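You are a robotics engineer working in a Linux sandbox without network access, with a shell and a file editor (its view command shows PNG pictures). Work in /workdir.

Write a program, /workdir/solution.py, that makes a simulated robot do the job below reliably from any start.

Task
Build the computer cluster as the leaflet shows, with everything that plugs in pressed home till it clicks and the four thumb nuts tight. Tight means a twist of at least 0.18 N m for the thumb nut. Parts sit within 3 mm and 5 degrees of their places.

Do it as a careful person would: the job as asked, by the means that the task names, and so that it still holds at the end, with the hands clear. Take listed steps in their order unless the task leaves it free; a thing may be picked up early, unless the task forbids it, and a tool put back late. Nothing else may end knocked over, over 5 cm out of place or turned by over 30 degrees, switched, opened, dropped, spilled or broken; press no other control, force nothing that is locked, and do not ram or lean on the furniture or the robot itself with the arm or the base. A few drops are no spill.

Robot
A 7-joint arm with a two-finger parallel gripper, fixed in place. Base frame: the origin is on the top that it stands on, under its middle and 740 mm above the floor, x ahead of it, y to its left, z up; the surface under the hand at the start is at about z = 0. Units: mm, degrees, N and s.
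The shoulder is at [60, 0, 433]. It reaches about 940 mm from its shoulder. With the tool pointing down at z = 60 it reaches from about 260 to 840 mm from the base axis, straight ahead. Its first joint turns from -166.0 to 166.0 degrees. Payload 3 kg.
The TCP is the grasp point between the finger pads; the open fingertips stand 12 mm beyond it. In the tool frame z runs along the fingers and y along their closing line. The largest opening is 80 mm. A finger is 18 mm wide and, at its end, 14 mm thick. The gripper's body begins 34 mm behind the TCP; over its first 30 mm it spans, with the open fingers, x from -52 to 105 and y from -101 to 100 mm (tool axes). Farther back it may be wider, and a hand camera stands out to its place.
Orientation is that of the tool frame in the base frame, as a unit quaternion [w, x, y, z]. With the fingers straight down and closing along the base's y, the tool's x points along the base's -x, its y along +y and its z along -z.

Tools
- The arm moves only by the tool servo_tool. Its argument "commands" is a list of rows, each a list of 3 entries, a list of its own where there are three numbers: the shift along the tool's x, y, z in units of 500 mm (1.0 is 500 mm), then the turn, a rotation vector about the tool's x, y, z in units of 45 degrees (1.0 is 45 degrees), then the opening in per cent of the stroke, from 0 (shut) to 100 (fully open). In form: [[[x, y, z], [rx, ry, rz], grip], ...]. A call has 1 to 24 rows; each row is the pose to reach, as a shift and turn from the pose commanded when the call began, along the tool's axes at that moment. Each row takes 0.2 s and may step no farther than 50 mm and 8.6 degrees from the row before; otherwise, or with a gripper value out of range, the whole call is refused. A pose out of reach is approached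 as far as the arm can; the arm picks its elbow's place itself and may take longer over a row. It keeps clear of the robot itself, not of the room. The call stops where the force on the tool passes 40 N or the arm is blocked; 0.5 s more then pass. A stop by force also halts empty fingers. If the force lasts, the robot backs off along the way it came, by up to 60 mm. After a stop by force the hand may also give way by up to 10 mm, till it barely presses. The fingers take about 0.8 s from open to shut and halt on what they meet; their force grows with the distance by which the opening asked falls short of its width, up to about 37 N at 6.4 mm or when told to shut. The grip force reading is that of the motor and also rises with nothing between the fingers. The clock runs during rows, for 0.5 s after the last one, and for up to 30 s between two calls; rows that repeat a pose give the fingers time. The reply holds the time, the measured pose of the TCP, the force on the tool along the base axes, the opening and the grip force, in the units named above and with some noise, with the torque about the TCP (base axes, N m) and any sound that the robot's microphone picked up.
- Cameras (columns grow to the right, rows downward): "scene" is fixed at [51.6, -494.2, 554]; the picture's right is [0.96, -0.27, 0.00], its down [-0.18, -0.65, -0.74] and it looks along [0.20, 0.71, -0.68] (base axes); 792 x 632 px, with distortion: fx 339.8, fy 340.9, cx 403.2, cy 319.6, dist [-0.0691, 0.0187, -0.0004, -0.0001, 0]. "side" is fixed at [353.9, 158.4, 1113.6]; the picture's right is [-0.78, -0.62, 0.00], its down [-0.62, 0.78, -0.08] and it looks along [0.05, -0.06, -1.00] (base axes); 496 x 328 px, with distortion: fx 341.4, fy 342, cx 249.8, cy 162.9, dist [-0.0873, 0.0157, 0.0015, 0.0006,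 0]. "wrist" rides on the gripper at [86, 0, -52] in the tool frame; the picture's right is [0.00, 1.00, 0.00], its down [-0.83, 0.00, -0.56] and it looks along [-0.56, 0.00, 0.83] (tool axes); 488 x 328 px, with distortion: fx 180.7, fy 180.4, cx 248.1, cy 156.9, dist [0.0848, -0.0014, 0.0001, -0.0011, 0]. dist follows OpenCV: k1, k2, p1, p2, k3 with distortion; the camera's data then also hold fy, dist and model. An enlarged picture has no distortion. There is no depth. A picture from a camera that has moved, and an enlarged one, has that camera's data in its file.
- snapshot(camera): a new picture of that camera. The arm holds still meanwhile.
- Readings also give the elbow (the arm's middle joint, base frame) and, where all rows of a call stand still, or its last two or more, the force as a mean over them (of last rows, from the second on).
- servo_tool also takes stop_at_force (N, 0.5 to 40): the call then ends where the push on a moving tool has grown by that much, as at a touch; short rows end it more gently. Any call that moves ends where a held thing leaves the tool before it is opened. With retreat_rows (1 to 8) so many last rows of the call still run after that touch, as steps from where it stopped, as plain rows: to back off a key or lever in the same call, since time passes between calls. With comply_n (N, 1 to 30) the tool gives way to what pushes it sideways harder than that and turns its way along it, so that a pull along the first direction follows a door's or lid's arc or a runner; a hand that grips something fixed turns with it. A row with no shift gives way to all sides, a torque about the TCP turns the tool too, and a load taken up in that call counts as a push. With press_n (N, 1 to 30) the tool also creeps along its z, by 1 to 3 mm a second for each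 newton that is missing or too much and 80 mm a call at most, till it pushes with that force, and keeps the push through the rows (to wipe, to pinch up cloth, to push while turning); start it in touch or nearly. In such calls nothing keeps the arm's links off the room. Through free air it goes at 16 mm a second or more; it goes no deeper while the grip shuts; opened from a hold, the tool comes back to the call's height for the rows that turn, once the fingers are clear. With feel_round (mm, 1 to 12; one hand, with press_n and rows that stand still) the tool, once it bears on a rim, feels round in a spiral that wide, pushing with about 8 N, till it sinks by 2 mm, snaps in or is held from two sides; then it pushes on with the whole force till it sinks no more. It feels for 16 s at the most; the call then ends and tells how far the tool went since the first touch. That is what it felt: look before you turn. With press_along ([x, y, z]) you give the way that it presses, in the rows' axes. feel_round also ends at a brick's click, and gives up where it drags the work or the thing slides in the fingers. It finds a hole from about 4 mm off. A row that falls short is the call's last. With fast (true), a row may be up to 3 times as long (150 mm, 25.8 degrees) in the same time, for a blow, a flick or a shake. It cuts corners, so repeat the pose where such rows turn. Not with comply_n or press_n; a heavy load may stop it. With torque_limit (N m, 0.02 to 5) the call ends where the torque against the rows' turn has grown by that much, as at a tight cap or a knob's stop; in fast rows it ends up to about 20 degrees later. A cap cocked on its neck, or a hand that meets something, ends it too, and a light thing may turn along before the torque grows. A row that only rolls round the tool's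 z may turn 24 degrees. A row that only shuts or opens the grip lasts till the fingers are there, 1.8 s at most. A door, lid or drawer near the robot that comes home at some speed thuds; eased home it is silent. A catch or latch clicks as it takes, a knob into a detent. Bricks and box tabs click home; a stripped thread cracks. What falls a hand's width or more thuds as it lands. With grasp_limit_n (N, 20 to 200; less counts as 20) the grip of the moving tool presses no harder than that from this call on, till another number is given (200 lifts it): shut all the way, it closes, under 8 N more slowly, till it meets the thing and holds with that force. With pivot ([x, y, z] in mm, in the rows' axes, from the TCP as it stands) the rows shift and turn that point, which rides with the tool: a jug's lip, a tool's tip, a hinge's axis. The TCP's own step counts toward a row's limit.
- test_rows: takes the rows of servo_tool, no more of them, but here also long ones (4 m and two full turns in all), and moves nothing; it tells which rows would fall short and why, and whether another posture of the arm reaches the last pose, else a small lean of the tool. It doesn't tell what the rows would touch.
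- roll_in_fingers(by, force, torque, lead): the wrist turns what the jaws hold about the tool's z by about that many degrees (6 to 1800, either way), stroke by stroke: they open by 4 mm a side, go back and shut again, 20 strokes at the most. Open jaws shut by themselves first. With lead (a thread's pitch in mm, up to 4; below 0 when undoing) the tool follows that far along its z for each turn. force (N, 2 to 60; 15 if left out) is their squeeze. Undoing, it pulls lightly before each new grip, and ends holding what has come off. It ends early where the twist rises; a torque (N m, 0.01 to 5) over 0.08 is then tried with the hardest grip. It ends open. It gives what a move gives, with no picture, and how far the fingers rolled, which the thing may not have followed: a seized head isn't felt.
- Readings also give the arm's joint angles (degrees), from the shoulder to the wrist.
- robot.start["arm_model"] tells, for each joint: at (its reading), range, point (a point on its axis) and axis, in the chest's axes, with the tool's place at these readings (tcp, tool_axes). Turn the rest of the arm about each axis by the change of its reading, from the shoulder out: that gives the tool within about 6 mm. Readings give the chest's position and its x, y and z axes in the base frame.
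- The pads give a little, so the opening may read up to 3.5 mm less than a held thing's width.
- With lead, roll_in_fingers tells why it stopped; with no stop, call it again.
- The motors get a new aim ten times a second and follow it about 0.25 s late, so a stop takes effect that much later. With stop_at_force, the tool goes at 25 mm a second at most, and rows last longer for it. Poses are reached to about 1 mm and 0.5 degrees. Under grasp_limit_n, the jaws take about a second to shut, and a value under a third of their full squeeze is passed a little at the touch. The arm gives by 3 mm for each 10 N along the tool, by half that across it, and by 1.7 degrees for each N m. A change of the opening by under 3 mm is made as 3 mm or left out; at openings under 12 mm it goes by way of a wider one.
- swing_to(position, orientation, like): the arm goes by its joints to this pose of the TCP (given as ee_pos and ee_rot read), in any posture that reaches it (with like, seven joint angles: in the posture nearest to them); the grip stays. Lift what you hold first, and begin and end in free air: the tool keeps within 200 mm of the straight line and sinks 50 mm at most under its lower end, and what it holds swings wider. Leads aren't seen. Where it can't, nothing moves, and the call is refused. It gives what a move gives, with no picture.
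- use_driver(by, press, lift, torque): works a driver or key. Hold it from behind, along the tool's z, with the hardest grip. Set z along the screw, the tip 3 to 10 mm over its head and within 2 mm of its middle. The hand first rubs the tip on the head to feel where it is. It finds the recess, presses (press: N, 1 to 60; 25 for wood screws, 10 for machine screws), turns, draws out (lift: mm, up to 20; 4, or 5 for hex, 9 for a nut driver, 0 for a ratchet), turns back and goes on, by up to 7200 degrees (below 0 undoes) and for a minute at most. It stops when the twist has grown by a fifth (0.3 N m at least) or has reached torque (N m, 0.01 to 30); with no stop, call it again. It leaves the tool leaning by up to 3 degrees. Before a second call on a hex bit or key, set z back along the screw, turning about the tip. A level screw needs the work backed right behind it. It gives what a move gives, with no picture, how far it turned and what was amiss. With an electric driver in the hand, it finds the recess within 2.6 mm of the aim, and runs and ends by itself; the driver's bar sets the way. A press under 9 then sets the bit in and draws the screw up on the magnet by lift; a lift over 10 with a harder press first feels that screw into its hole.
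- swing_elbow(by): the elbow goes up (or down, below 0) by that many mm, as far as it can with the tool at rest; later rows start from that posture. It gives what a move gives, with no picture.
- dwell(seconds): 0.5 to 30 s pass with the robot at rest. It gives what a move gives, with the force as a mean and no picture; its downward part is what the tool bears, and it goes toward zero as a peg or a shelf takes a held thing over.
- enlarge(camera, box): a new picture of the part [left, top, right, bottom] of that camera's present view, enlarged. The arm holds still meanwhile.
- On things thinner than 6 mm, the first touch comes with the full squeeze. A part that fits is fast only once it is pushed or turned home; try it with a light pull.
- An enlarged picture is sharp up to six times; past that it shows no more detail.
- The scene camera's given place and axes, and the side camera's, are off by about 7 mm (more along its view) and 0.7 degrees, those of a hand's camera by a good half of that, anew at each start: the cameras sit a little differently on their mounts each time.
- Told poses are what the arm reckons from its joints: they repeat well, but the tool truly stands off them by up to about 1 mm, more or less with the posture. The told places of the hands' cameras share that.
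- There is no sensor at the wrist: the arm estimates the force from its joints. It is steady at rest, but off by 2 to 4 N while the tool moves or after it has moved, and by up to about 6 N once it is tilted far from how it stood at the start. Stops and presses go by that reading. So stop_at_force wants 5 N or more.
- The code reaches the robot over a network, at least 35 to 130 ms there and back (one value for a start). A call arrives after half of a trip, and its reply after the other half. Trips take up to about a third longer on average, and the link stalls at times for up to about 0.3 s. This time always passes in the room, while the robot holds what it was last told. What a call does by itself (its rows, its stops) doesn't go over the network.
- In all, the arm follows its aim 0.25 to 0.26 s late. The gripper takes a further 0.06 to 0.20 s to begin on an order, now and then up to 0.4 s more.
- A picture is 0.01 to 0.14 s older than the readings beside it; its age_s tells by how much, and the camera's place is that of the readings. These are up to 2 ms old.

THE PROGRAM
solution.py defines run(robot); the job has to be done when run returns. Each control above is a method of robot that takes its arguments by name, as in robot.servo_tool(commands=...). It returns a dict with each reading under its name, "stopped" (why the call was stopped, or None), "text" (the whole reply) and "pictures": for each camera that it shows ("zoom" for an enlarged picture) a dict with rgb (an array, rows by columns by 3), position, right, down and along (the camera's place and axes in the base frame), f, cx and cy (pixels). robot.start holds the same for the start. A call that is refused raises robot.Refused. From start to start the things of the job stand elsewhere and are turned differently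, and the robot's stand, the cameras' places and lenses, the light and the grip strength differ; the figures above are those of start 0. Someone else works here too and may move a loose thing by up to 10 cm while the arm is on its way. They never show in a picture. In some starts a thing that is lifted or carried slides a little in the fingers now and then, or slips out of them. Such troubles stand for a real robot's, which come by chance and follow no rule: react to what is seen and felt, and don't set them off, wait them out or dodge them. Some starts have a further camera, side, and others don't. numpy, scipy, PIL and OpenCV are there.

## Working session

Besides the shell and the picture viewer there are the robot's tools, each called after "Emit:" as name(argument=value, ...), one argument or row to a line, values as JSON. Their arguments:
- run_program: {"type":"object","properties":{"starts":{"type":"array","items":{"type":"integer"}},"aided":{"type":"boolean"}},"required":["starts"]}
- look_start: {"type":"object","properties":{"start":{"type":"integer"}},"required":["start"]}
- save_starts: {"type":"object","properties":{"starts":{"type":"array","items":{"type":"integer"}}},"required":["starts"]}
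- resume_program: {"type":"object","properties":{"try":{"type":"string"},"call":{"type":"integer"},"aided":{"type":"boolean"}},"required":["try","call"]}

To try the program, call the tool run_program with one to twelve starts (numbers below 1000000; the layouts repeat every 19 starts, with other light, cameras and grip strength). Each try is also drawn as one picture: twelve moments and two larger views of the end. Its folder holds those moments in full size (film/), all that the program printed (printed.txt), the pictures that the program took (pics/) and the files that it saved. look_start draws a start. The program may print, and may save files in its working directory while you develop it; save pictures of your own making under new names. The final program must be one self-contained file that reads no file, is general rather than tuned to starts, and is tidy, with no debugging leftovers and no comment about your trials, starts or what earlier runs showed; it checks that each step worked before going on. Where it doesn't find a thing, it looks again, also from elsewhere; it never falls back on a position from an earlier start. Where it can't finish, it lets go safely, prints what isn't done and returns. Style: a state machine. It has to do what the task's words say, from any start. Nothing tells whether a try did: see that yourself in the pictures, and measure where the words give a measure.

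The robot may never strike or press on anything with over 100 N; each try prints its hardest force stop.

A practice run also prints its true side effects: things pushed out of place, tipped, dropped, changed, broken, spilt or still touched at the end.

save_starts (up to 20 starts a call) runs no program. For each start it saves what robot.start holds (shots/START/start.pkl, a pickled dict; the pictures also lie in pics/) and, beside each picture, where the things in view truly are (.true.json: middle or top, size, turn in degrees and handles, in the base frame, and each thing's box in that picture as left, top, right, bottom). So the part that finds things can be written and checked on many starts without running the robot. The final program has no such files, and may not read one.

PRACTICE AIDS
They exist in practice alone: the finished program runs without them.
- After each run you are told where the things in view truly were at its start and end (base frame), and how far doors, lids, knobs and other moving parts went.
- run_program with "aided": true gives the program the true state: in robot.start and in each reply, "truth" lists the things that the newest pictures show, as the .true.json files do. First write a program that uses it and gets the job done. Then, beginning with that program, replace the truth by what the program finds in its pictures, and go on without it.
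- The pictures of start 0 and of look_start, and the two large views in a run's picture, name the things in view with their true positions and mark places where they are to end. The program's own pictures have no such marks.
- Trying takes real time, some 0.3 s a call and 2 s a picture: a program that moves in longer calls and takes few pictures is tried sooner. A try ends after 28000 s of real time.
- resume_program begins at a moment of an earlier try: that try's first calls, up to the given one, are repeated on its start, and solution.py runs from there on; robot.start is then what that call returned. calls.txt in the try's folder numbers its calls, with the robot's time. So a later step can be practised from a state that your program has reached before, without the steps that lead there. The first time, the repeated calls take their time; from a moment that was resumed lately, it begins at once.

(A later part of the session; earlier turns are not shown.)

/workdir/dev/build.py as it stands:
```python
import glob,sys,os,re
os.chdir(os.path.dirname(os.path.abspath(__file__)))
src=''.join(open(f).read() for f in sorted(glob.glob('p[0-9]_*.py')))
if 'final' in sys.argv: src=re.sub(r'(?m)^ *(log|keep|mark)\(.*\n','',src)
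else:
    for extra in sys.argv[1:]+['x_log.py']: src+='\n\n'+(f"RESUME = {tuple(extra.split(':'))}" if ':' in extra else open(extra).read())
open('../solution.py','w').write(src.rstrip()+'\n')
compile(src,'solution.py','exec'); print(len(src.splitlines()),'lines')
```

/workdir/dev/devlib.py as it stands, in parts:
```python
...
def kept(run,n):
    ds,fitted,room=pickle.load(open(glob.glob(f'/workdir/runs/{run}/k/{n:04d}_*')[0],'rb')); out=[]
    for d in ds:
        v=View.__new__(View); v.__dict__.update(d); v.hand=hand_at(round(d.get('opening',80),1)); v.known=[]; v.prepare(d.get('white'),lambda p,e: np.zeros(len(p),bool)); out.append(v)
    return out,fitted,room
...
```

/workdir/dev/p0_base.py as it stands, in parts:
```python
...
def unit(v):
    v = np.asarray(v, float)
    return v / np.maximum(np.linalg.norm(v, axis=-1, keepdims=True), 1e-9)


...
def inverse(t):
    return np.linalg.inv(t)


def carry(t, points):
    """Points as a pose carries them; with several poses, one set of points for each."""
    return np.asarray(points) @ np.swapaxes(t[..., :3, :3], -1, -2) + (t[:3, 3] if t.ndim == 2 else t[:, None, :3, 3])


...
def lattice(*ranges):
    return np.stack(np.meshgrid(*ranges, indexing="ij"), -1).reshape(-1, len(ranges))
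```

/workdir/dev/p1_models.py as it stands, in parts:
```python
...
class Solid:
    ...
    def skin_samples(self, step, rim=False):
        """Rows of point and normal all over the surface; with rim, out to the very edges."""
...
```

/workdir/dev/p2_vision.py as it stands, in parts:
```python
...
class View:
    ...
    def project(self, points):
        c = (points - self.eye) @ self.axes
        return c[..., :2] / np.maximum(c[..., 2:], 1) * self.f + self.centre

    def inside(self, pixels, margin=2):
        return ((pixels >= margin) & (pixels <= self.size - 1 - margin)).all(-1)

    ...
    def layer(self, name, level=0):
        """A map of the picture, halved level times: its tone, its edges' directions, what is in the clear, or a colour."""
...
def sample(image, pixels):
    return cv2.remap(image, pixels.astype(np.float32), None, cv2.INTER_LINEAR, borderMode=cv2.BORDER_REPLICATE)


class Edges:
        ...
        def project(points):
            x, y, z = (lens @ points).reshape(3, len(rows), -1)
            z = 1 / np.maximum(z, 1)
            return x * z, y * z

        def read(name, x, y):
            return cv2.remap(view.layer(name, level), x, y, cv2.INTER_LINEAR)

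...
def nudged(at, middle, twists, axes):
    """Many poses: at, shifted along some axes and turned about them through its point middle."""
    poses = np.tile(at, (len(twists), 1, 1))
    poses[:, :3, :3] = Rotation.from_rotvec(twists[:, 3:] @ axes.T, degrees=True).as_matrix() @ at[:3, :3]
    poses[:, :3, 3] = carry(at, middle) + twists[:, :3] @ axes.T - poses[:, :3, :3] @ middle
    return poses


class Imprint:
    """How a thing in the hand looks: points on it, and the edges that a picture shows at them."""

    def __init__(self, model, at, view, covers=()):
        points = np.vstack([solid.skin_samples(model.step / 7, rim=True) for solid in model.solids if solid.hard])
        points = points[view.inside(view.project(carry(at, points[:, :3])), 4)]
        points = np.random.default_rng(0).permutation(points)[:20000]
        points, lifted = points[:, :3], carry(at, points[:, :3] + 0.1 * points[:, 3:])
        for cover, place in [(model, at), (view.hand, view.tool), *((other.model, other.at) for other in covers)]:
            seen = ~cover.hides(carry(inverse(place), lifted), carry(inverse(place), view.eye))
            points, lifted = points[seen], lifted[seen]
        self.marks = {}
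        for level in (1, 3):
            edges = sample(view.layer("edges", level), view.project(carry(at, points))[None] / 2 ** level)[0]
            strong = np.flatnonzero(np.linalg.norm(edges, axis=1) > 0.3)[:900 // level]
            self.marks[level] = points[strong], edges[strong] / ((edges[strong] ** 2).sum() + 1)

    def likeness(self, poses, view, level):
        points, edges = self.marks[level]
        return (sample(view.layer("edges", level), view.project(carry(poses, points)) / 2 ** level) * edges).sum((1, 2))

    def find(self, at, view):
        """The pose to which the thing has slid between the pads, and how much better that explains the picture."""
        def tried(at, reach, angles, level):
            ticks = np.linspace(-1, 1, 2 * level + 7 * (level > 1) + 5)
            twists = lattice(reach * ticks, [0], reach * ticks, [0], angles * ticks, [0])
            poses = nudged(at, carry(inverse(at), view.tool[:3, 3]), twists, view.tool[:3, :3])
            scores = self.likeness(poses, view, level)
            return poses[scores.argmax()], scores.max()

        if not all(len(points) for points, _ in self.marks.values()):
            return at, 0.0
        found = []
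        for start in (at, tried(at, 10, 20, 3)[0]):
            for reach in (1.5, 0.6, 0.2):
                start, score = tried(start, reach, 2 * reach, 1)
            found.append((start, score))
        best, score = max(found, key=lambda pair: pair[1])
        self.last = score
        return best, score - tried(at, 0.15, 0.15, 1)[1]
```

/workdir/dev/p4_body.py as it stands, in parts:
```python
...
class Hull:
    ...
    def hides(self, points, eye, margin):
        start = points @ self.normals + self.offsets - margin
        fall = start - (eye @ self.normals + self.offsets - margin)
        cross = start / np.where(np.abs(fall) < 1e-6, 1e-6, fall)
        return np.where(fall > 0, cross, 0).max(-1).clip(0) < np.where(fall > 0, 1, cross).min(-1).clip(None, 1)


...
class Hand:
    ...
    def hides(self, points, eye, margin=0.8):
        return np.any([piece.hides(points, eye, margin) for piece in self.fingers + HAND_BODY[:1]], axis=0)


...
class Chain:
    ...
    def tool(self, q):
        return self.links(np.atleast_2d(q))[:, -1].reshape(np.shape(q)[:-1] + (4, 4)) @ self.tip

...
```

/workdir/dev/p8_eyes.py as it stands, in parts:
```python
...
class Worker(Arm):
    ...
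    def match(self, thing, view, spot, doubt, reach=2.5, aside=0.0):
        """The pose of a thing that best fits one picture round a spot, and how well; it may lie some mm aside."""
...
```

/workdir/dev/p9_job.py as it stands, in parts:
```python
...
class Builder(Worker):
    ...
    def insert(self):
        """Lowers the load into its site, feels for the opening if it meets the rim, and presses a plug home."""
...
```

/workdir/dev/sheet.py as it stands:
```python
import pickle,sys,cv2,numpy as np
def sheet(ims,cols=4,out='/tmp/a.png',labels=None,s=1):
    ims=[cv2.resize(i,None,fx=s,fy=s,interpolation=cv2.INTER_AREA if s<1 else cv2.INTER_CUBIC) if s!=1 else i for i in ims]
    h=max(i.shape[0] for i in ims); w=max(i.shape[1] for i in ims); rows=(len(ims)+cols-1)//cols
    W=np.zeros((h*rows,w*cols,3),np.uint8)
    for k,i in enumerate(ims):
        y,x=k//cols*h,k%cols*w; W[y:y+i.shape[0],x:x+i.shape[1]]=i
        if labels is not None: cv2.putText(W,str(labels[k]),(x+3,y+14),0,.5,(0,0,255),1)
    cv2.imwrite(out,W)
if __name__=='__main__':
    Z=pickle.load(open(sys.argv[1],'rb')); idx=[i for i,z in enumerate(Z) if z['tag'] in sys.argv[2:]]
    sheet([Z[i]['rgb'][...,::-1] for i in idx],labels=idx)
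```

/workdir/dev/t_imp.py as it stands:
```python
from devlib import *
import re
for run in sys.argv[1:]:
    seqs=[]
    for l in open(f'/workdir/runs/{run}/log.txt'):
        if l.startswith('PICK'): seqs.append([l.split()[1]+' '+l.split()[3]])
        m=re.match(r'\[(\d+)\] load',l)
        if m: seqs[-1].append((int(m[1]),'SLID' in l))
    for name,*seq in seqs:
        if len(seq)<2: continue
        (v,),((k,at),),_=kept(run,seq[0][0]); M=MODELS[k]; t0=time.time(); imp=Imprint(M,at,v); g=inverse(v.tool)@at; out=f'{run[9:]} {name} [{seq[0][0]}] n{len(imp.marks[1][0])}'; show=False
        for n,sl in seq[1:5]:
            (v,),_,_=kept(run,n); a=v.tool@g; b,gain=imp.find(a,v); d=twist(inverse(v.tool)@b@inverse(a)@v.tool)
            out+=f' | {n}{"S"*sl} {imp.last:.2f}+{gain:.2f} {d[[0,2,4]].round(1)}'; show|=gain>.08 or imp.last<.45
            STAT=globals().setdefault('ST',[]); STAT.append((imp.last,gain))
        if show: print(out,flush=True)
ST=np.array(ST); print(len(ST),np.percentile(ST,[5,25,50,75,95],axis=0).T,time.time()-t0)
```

View /workdir/pics/k.png

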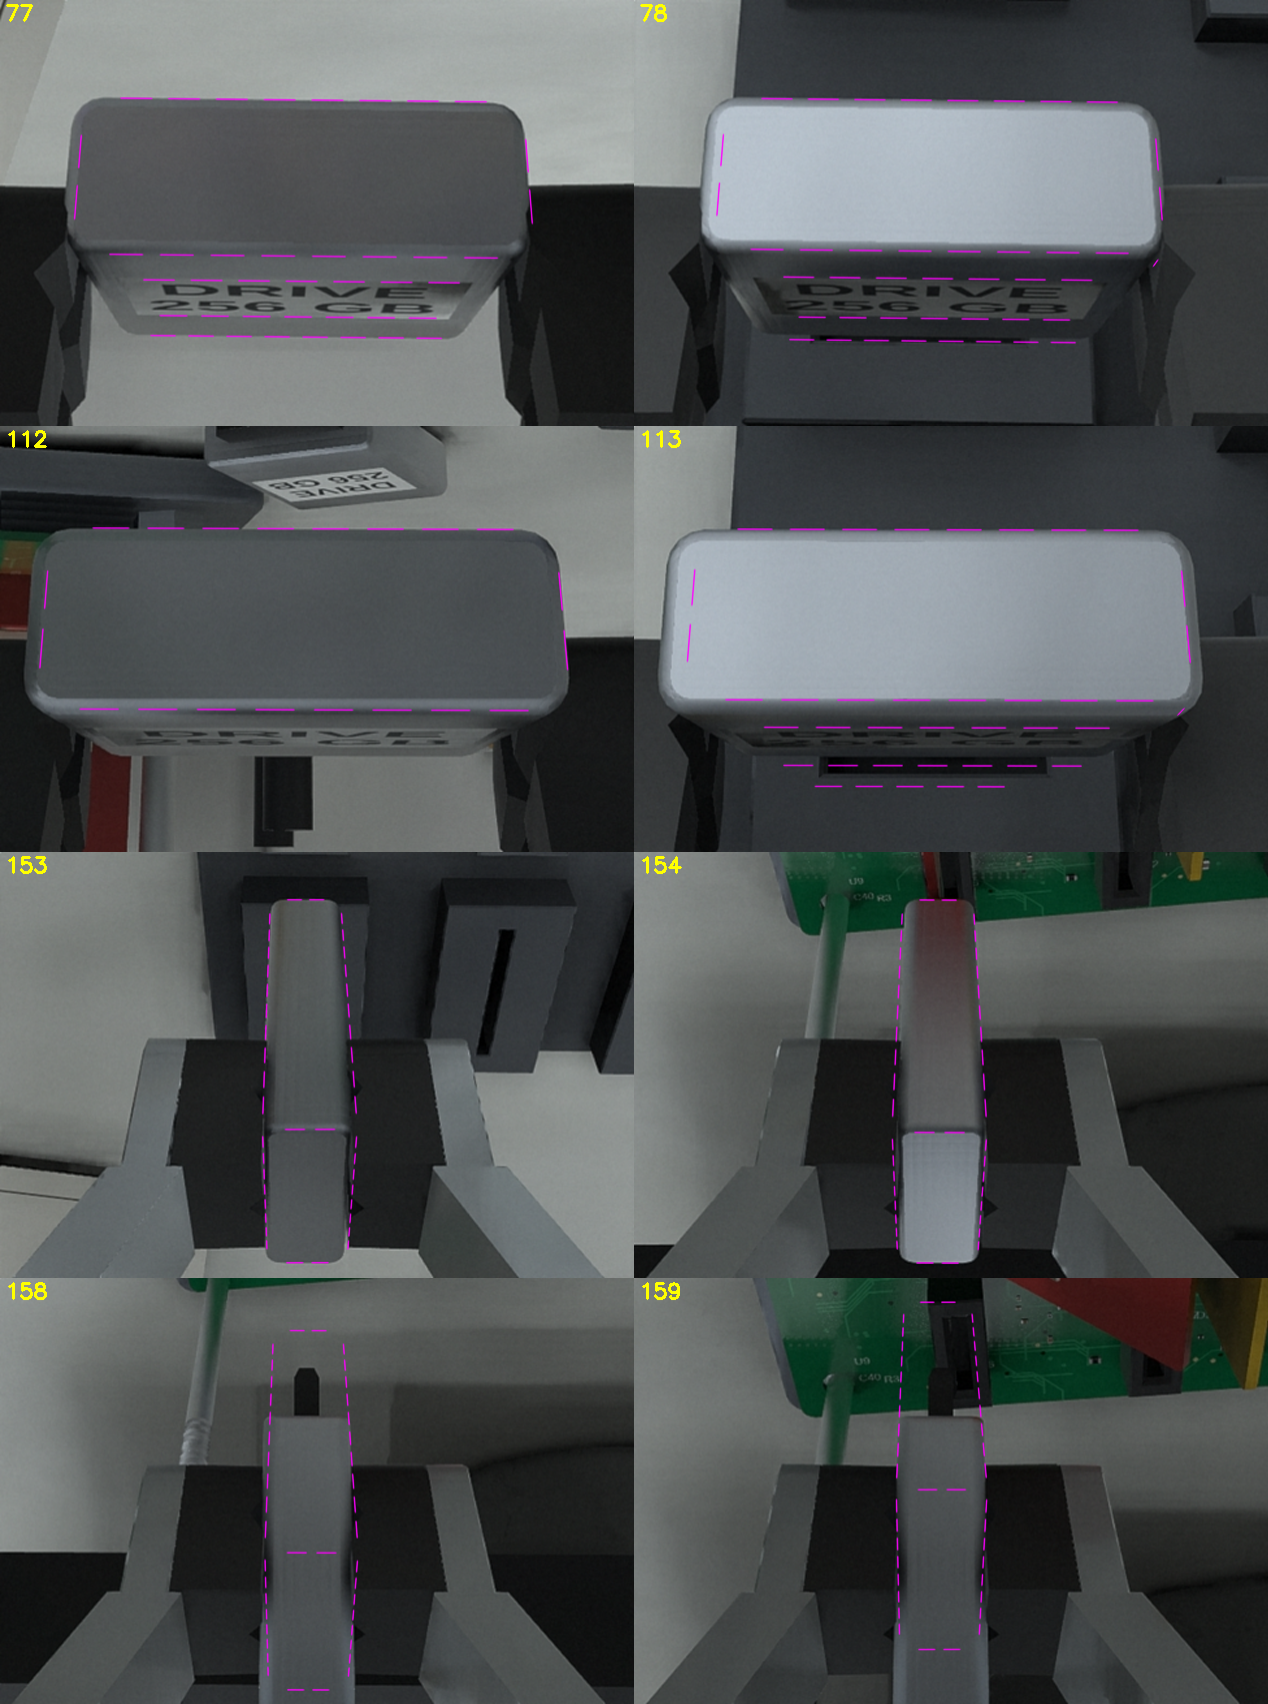

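```bash
cd /workdir/dev; python3 - <<'E'
s=open('p2_vision.py').read()
s=s[:s.index('class Imprint:')]+'''class Imprint:
    """How a thing in the hand looks: points on it, evenly spread in a picture, and the edges that show at them."""

    def __init__(self, model, at, view, covers=()):
        points = np.vstack([solid.skin_samples(model.step / 7, rim=True) for solid in model.solids if solid.hard])
        points = np.random.default_rng(0).permutation(points[view.inside(view.project(carry(at, points[:, :3])), 4)])[:30000]
        points = carry(at, points[:, :3] + 0.3 * points[:, 3:])
        for cover, place in [(model, at), (view.hand, view.tool), *((other.model, other.at) for other in covers)]:
            points = points[~cover.hides(carry(inverse(place), points), carry(inverse(place), view.eye))]
        self.marks = {}
        for level, cell in ((1, 3), (3, 8)):
            even = points[np.sort(np.unique(view.project(points) // cell, axis=0, return_index=True)[1])[:1000 * 4 // (level + 1)]]
            self.marks[level] = carry(inverse(at), even), self.edges(even[None], view, level)[0]

    def edges(self, points, view, level):
        found = sample(view.layer("edges", level), view.project(points) / 2 ** level).reshape(len(points), -1)
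        return unit(found)

    def find(self, at, view):
        """The pose to which the thing has slid between the pads, and how well that and its old pose match."""
        def tried(start, reach, count, level):
            ticks, (points, edges) = np.linspace(-reach, reach, count), self.marks[level]
            poses = nudged(start, middle, lattice(ticks, [0], ticks, [0], 2 * ticks, [0]), view.tool[:3, :3])
            ways = np.linalg.norm(carry(poses, points[:50]) - carry(at, points[:50]), axis=2).mean(1)
            scores = self.edges(carry(poses, points), view, level) @ edges
            best = np.argmax(scores - 0.03 * np.sqrt(ways))
            return poses[best], scores[best]

        middle, found = carry(inverse(at), view.tool[:3, 3]), []
        for start in (at, tried(at, 12, 15, 3)[0]):
            for reach in (1.5, 0.6, 0.2):
                start, score = tried(start, reach, 7, 1)
            found.append((start, score))
        return *max(found, key=lambda pair: pair[1]), tried(at, 0.15, 3, 1)[1]


'''
open('p2_vision.py','w').write(s)
s=open('t_imp.py').read()
s=s.replace("b,gain=imp.find(a,v);","b,imp.last,old=imp.find(a,v); gain=imp.last-old;").replace(" n{len(imp.marks[1][0])}","").replace("gain>.08 or imp.last<.45","gain>.1 or imp.last<.4")
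open('t_imp.py','w').write(s)
E
(timeout 500 python3 t_imp.py 021_start9 021_start1 021_start4 > /tmp/a.txt 2>&1 &); timeout 500 python3 t_imp.py 021_start12 021_start11 > /tmp/b.txt 2>&1; sleep 5; cat /tmp/a.txt /tmp/b.txt | cut -c1-200
```

```text
9 blue w44 [23] | 24S 0.69+0.24 [-0.3  2.3 -2.3] | 25 0.67+0.14 [ 0.9  1.5 -0.4] | 27 0.72+0.23 [-0.5  2.3 -4.3] | 29 0.67+0.16 [-0.2  2.3 -1.8]
9 red w44 [43] | 44 0.91+0.11 [ 0.6  0.8 -0.3] | 46 0.90+0.04 [ 0.6  0.6 -0.5] | 48 0.81+0.07 [ 0.8  0.6 -0.8]
9 yellow w44 [58] | 59 0.68+0.04 [-0.4 -0.3 -0. ] | 61S 0.76+0.20 [-0.5 -0.8 -0. ]
9 purple w44 [67] | 68S 0.70+0.15 [-0.9 -0.5 -0. ]
9 drive w29 [84] | 85 0.79+0.24 [-1.1 -0.2  0.5] | 87 0.72+0.16 [-0.2  2.   7.2] | 89 0.76+0.14 [-0.8 -0.2  0.5]
9 drive w29 [105] | 106 0.80+0.01 [-0.2 -0.2  0.3] | 108 0.82+0.05 [-0.3 -0.3  0.1] | 110S 0.70+0.20 [-1.   0.6  6.9]
9 drive w10 [113] | 114 0.63+0.00 [-0.  0.  0.] | 116 0.38+0.02 [ -0.4  -1.1 -25.2]
1 blue w44 [13] | 14 0.85+0.13 [-0.5 -1.2 -4.6]
1 purple w44 [50] | 51 0.75+0.08 [-0.6 -0.3  0.5] | 53 0.72+0.09 [-0.6 -0.4  0.4] | 55S 0.70+0.15 [-1.  -0.6  0.5]
1 red w44 [64] | 65S 0.73+0.24 [ 0.1  3.4 -0. ] | 66 0.74+0.23 [-0.2  4.1 -1.2] | 68 0.70+0.22 [-0.1  4.6 -2.3] | 70 0.72+0.17 [-0.8  5.4 -5.7]
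4 board w13 [48] | 49 0.70+0.44 [12.7  1.6  2.7] | 51S 0.70+0.42 [12.6  1.3  2.5] | 52 0.71+0.42 [12.4  1.4  2.6] | 54 0.71+0.43 [12.8  1.4  2.6]
4 yellow w36 [86] | 87S 0.89+0.12 [ 2.2  1.1 -3.5] | 88S 0.90+0.16 [ 2.2  1.3 -3.9] | 89 0.90+0.13 [ 2.   1.5 -3.7]
4 drive w29 [98] | 99 0.55+0.22 [-2.2  0.7 -0.2]
4 nut w25 [141] | 142 0.90+0.30 [0.8 0.1 0.4]
4 drive w29 [189] | 190 0.84+0.42 [1.  0.5 0.2]
102 [[0.65 0.72 0.81 0.86 0.93]
 [0.   0.   0.02 0.11 0.3 ]] 1.0866808891296387
12 yellow w44 [62] | 63 0.72+0.16 [0.5 0.7 0.3] | 65 0.67+0.07 [0.2 0.6 0. ] | 67 0.74+0.07 [0.3 0.6 0.3]
12 drive w29 [77] | 78S 0.70+0.21 [-0.8 -0.6  0. ] | 79 0.71+0.17 [-1.2  1.  11.6] | 81 0.70+0.23 [-1.6  0.9 11.3] | 83S 0.66+0.02 [-0.3 -0.2 -0.1]
12 drive w29 [112] | 113 0.64+0.25 [-0.9 -1.7 -4.9] | 115 0.72+0.30 [-0.6 -1.  -0. ] | 117 0.72+0.30 [-0.6 -1.  -0.7] | 118 0.71+0.34 [ 0.1  3.  12.2]
12 drive w10 [153] | 154 0.41+0.00 [ 0.  0. -0.] | 156 0.43+0.00 [-0.  0.  0.] | 158 0.21+0.17 [ -1.6  -6.5 -19.1] | 159S 0.18+0.37 [ -1.1  -8.8 -15.6]
12 drive w29 [171] | 172 0.90+0.39 [0.5 0.9 0. ]
12 drive w29 [190] | 191 0.80+0.11 [-0.1  0.7  0.4] | 193 0.83+0.10 [0.1 0.4 0.5] | 195 0.73+0.03 [-1.2  1.2  0.3]
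12 drive w10 [198] | 199 0.37+0.00 [-0.3 -0.1  0.3] | 201 0.45+0.04 [-1.1 -0.1  1.9]
12 power w38 [264] | 265 0.83+0.17 [-0.9 -0.1  0. ]
12 fuse w19 [270] | 271S 0.82+0.07 [-0.4 -0.2  0.1] | 272 0.80+0.14 [-0.2 -0.6  0.2]
11 blue w44 [74] | 75 0.47+0.06 [ 1.8 -1.1 -2.1] | 77 0.54+0.10 [ 2.3 -1.2  0.1] | 79 0.57+0.00 [0. 0. 0.]
11 drive w10 [206] | 207 0.74+0.00 [-0. -0.  0.] | 209 0.36+0.00 [0. 0. 0.]
11 drive w29 [217] | 218S 0.79+0.00 [-0.   0.1  0.3] | 219 0.82+0.05 [-0.4  0.9 -0. ] | 221S 0.88+0.07 [ 0.   0.6 -0. ] | 222 0.86+0.14 [-0.3  1.   0.1]
11 drive w29 [234] | 235 0.66+0.28 [ 0.3  0.9 -0.1]
11 drive w10 [246] | 247 0.74+0.00 [0. 0. 0.] | 249 0.34+0.00 [ 0. -0. -0.]
11 fuse w18 [298] | 299S 0.79+0.24 [0.5 0.3 0.3] | 300 0.83+0.04 [0.3 0.2 0.1]
11 nut w25 [328] | 329S 0.74+0.15 [ 0.1 -0.7 -1. ] | 330 0.76+-0.00 [0.1 0.1 0.1]
147 [[0.45 0.66 0.74 0.82 0.91]
 [0.   0.   0.01 0.05 0.24]] 0.8601419925689697
```

```bash
cd /workdir/dev; cat > /tmp/t7.py <<'E'
import sys; sys.path.insert(0,'/workdir/dev')
from devlib import *
for run,ns in (('021_start4',(141,142,189,190)),('021_start12',(171,172,112,113,115)),('021_start9',(23,24,25,43,44))):
    for n in ns:
        (v,),_,_=kept(run,n); t=inverse(v.tool)@v.told; print(n,t[:3,3],t[:3,2]*57.3,v.centre,round(v.f))
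E
python3 /tmp/t7.py; grep -m2 enlarge /workdir/runs/021_start4/replies.txt | cut -c1-400; sed -n '150,156p' /workdir/runs/021_start4/replies.txt | cut -c1-170
```

```text
141 [ 85.9    0.39 -51.83] [-32.18  -0.05  47.41] [ 193.  -190.2] 1096
142 [ 87.07   0.3  -51.98] [-32.2   -0.03  47.4 ] [ 193.  -190.2] 1096
189 [ 85.83  -0.09 -51.93] [-32.26   0.06  47.36] [ 207.2 -113.2] 839
190 [ 86.98  -0.04 -51.8 ] [-32.16  -0.02  47.42] [ 207.2 -113.2] 839
171 [ 86.08  -0.04 -52.47] [-32.19  -0.08  47.4 ] [ 216.8 -220. ] 1097
172 [ 86.55  -0.43 -51.74] [-32.13   0.07  47.45] [ 216.8 -220. ] 1097
112 [ 86.04  -0.04 -51.33] [-32.24  -0.06  47.37] [ 214.3 -203.8] 1084
113 [ 85.99   0.18 -52.54] [-32.19  -0.17  47.4 ] [ 214.3 -203.8] 1084
115 [ 85.7    0.1  -52.37] [-32.25   0.01  47.36] [ 214.3 -203.8] 1084
23 [ 85.78  -0.02 -51.8 ] [-32.22  -0.1   47.38] [236.  -56.1] 697
24 [ 86.46   0.04 -51.39] [-32.23  -0.02  47.38] [236.  -56.1] 697
25 [ 86.68   0.4  -51.69] [-32.19  -0.02  47.4 ] [233.7 -56.9] 736
43 [ 85.79   0.06 -52.41] [-32.22   0.08  47.38] [235.4 -25.8] 608
44 [ 86.69   0.24 -52.08] [-32.16  -0.06  47.43] [235.4 -25.8] 608
4 enlarge {'camera': 'wrist', 'box': [0, 0, 260, 174]}  1.98 times; it has an f, cx and cy of its own
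5 enlarge {'camera': 'wrist', 'box': [0, 154, 260, 328]}  2.00 times; it has an f, cx and cy of its own
150 enlarge {'camera': 'wrist', 'box': [203, 183, 309, 254]}  4.65 times; it has an f, cx and cy of its own
151 servo_tool {'stop_at_force': 10} [-0.59  0.19 42.26] time: 159.9 | ee_pos: [75.5, 525.4, 24.5] | ee_rot: [0.004, -0.261, 0.965, -0.003] | force: [0.2, -0.9, -2.1] | t
152 servo_tool {'stop_at_force': 6} [ 0.15 -0.43  8.66] time: 161.8 | ee_pos: [75.6, 525.4, 17.0] | ee_rot: [0.007, -0.261, 0.965, -0.001] | force: [-0.3, -1.2, 0.2] | to
153 servo_tool {} [0. 0. 0.] time: 163.1 | ee_pos: [75.9, 525.0, 16.9] | ee_rot: [0.007, -0.261, 0.965, -0.001] | force: [-0.3, -1.2, -1.1] | mean force: [-0.26, -1.26, -
154 servo_tool {} [ -0.65   0.   -50.  ] time: 164.5 | ee_pos: [75.1, 525.1, 66.9] | ee_rot: [0.007, -0.261, 0.965, -0.001] | force: [0.3, 0.0, -0.7] | torque: [-0.15, 0.
155 swing_to {'position': [248.14844777989595, 664.1580676729296, 205.40617142560228], 'orientation': [np.float64(0.0), np.float64(-0.3826834323650898), np.float64(0.9238
156 servo_tool {} [0. 0. 0.] time: 167.6 | ee_pos: [248.1, 664.5, 205.6] | ee_rot: [0.001, -0.383, 0.924, 0.001] | force: [0.4, 0.2, 0.2] | mean force: [0.48, 0.22, 0.22]
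```

```bash
cd /workdir/dev; cat > /tmp/t7.py <<'E'
import sys,re; sys.path.insert(0,'/workdir/dev')
from devlib import *
run='021_start4'
R=[l for l in open(f'/workdir/runs/{run}/replies.txt')]
def pos(l):
    m=re.search(r'ee_pos: (\[[^]]*\])',l); return np.array(eval(m[1])) if m else None
P=[pos(l) for l in R]
for n in (141,142,189,190,5,9):
    (v,),_,_=kept(run,n); k=[i for i,p in enumerate(P) if p is not None and np.allclose(p,v.tool[:3,3],atol=1e-6) and 'enlarge' in R[i+1][:16]][0]
    print(n,R[k-1].split()[1],re.search(r'time: [0-9.]+',R[k-1])[0],P[k-1],'wait',re.search(r'time: [0-9.]+',R[k])[0],P[k],'pic',carry(v.told,[0,0,0])-v.tool[:3,:3]@[86,0,-52], re.search(r"'position': \[[^]]*\]",R[k-1]) and np.round(eval(re.search(r"'position': (\[[^]]*\])",R[k-1])[1]),1))
E
python3 /tmp/t7.py; ls /workdir/runs/021_start4/pics | head -4; cat /workdir/runs/021_start4/pics/$(ls /workdir/runs/021_start4/pics | grep json | sed -n 20p); sed -n '148,152p' /workdir/runs/021_start4/calls.txt | cut -c1-120
```

```text
141 servo_tool time: 2722.6 [441.5 274.3  69.5] wait time: 2723.4 [441.5 274.2  69.3] pic [441.13 274.01  69.16] None
142 swing_to time: 2729.7 [476.3 299.2  68.4] wait time: 2730.6 [476.3 299.3  68.6] pic [475.27 299.6   68.3 ] [476.6 299.4  68.8]
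189 servo_tool time: 4181.8 [438.2 416.4  66.9] wait time: 4182.7 [438.3 416.4  66.6] pic [438.2  416.56  66.53] None
190 swing_to time: 4188.8 [450.8 450.1  66.5] wait time: 4189.7 [450.7 450.2  66.5] pic [449.83 450.65  66.29] [451.  450.   66.5]
5 swing_to time: 156.5 [ 74.9 525.   66.6] wait time: 157.3 [ 75.  525.   66.6] pic [ 74.24 525.27  66.5 ] [ 75.2 525.   66.8]
9 servo_tool time: 204.1 [252.1 656.1  66.9] wait time: 204.9 [252.2 656.1  66.8] pic [251.19 656.15  66.34] None
000_scene.json
000_scene.png
000_side.json
000_side.png
{"position": [377.9, 88.9, 529.7], "right": [-0.9364, -0.3509, 0.0004], "down": [-0.2902, 0.775, 0.5614], "along": [-0.1973, 0.5257, -0.8275], "f": 856.6, "cx": 262.6, "cy": -173.0, "age_s": 0.049}148 156.5 s swing_to
149 157.3 s servo_tool
150 157.5 s enlarge
151 159.9 s servo_tool
152 161.8 s servo_tool
```

```bash
cd /workdir/dev; wc -l p*.py x_*.py build.py devlib.py; ls /workdir; ls /workdir/dev
```

```text
    99 p0_base.py
   261 p1_models.py
   317 p2_vision.py
   178 p3_search.py
   158 p4_body.py
   204 p5_room.py
   305 p6_plan.py
    92 p7_arm.py
   181 p8_eyes.py
   410 p9_job.py
    29 x_exp.py
    54 x_log.py
     6 x_order.py
    31 x_survey.py
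    15 x_wide.py
     8 build.py
    71 devlib.py
  2419 total
dev
pics
runs
shots
show_truth.py
solution.py
start0
build.py
calib0.py
devlib.py
exp_lib.py
grid.py
kin0.py
leaflet.png
lg.sh
meas.py
old
p0_base.py
p1_models.py
p2_vision.py
p3_search.py
p4_body.py
p5_room.py
p6_plan.py
p7_arm.py
p8_eyes.py
p9_job.py
shape.py
sheet.py
t_all.py
t_big.py
t_ck.py
t_close.py
t_dbg.py
t_imp.py
t_k.py
t_plan.py
t_search.py
t_show.py
t_sim.py
t_tune.py
x8.npy
x_exp.py
x_log.py
x_order.py
x_survey.py
x_wide.py
```

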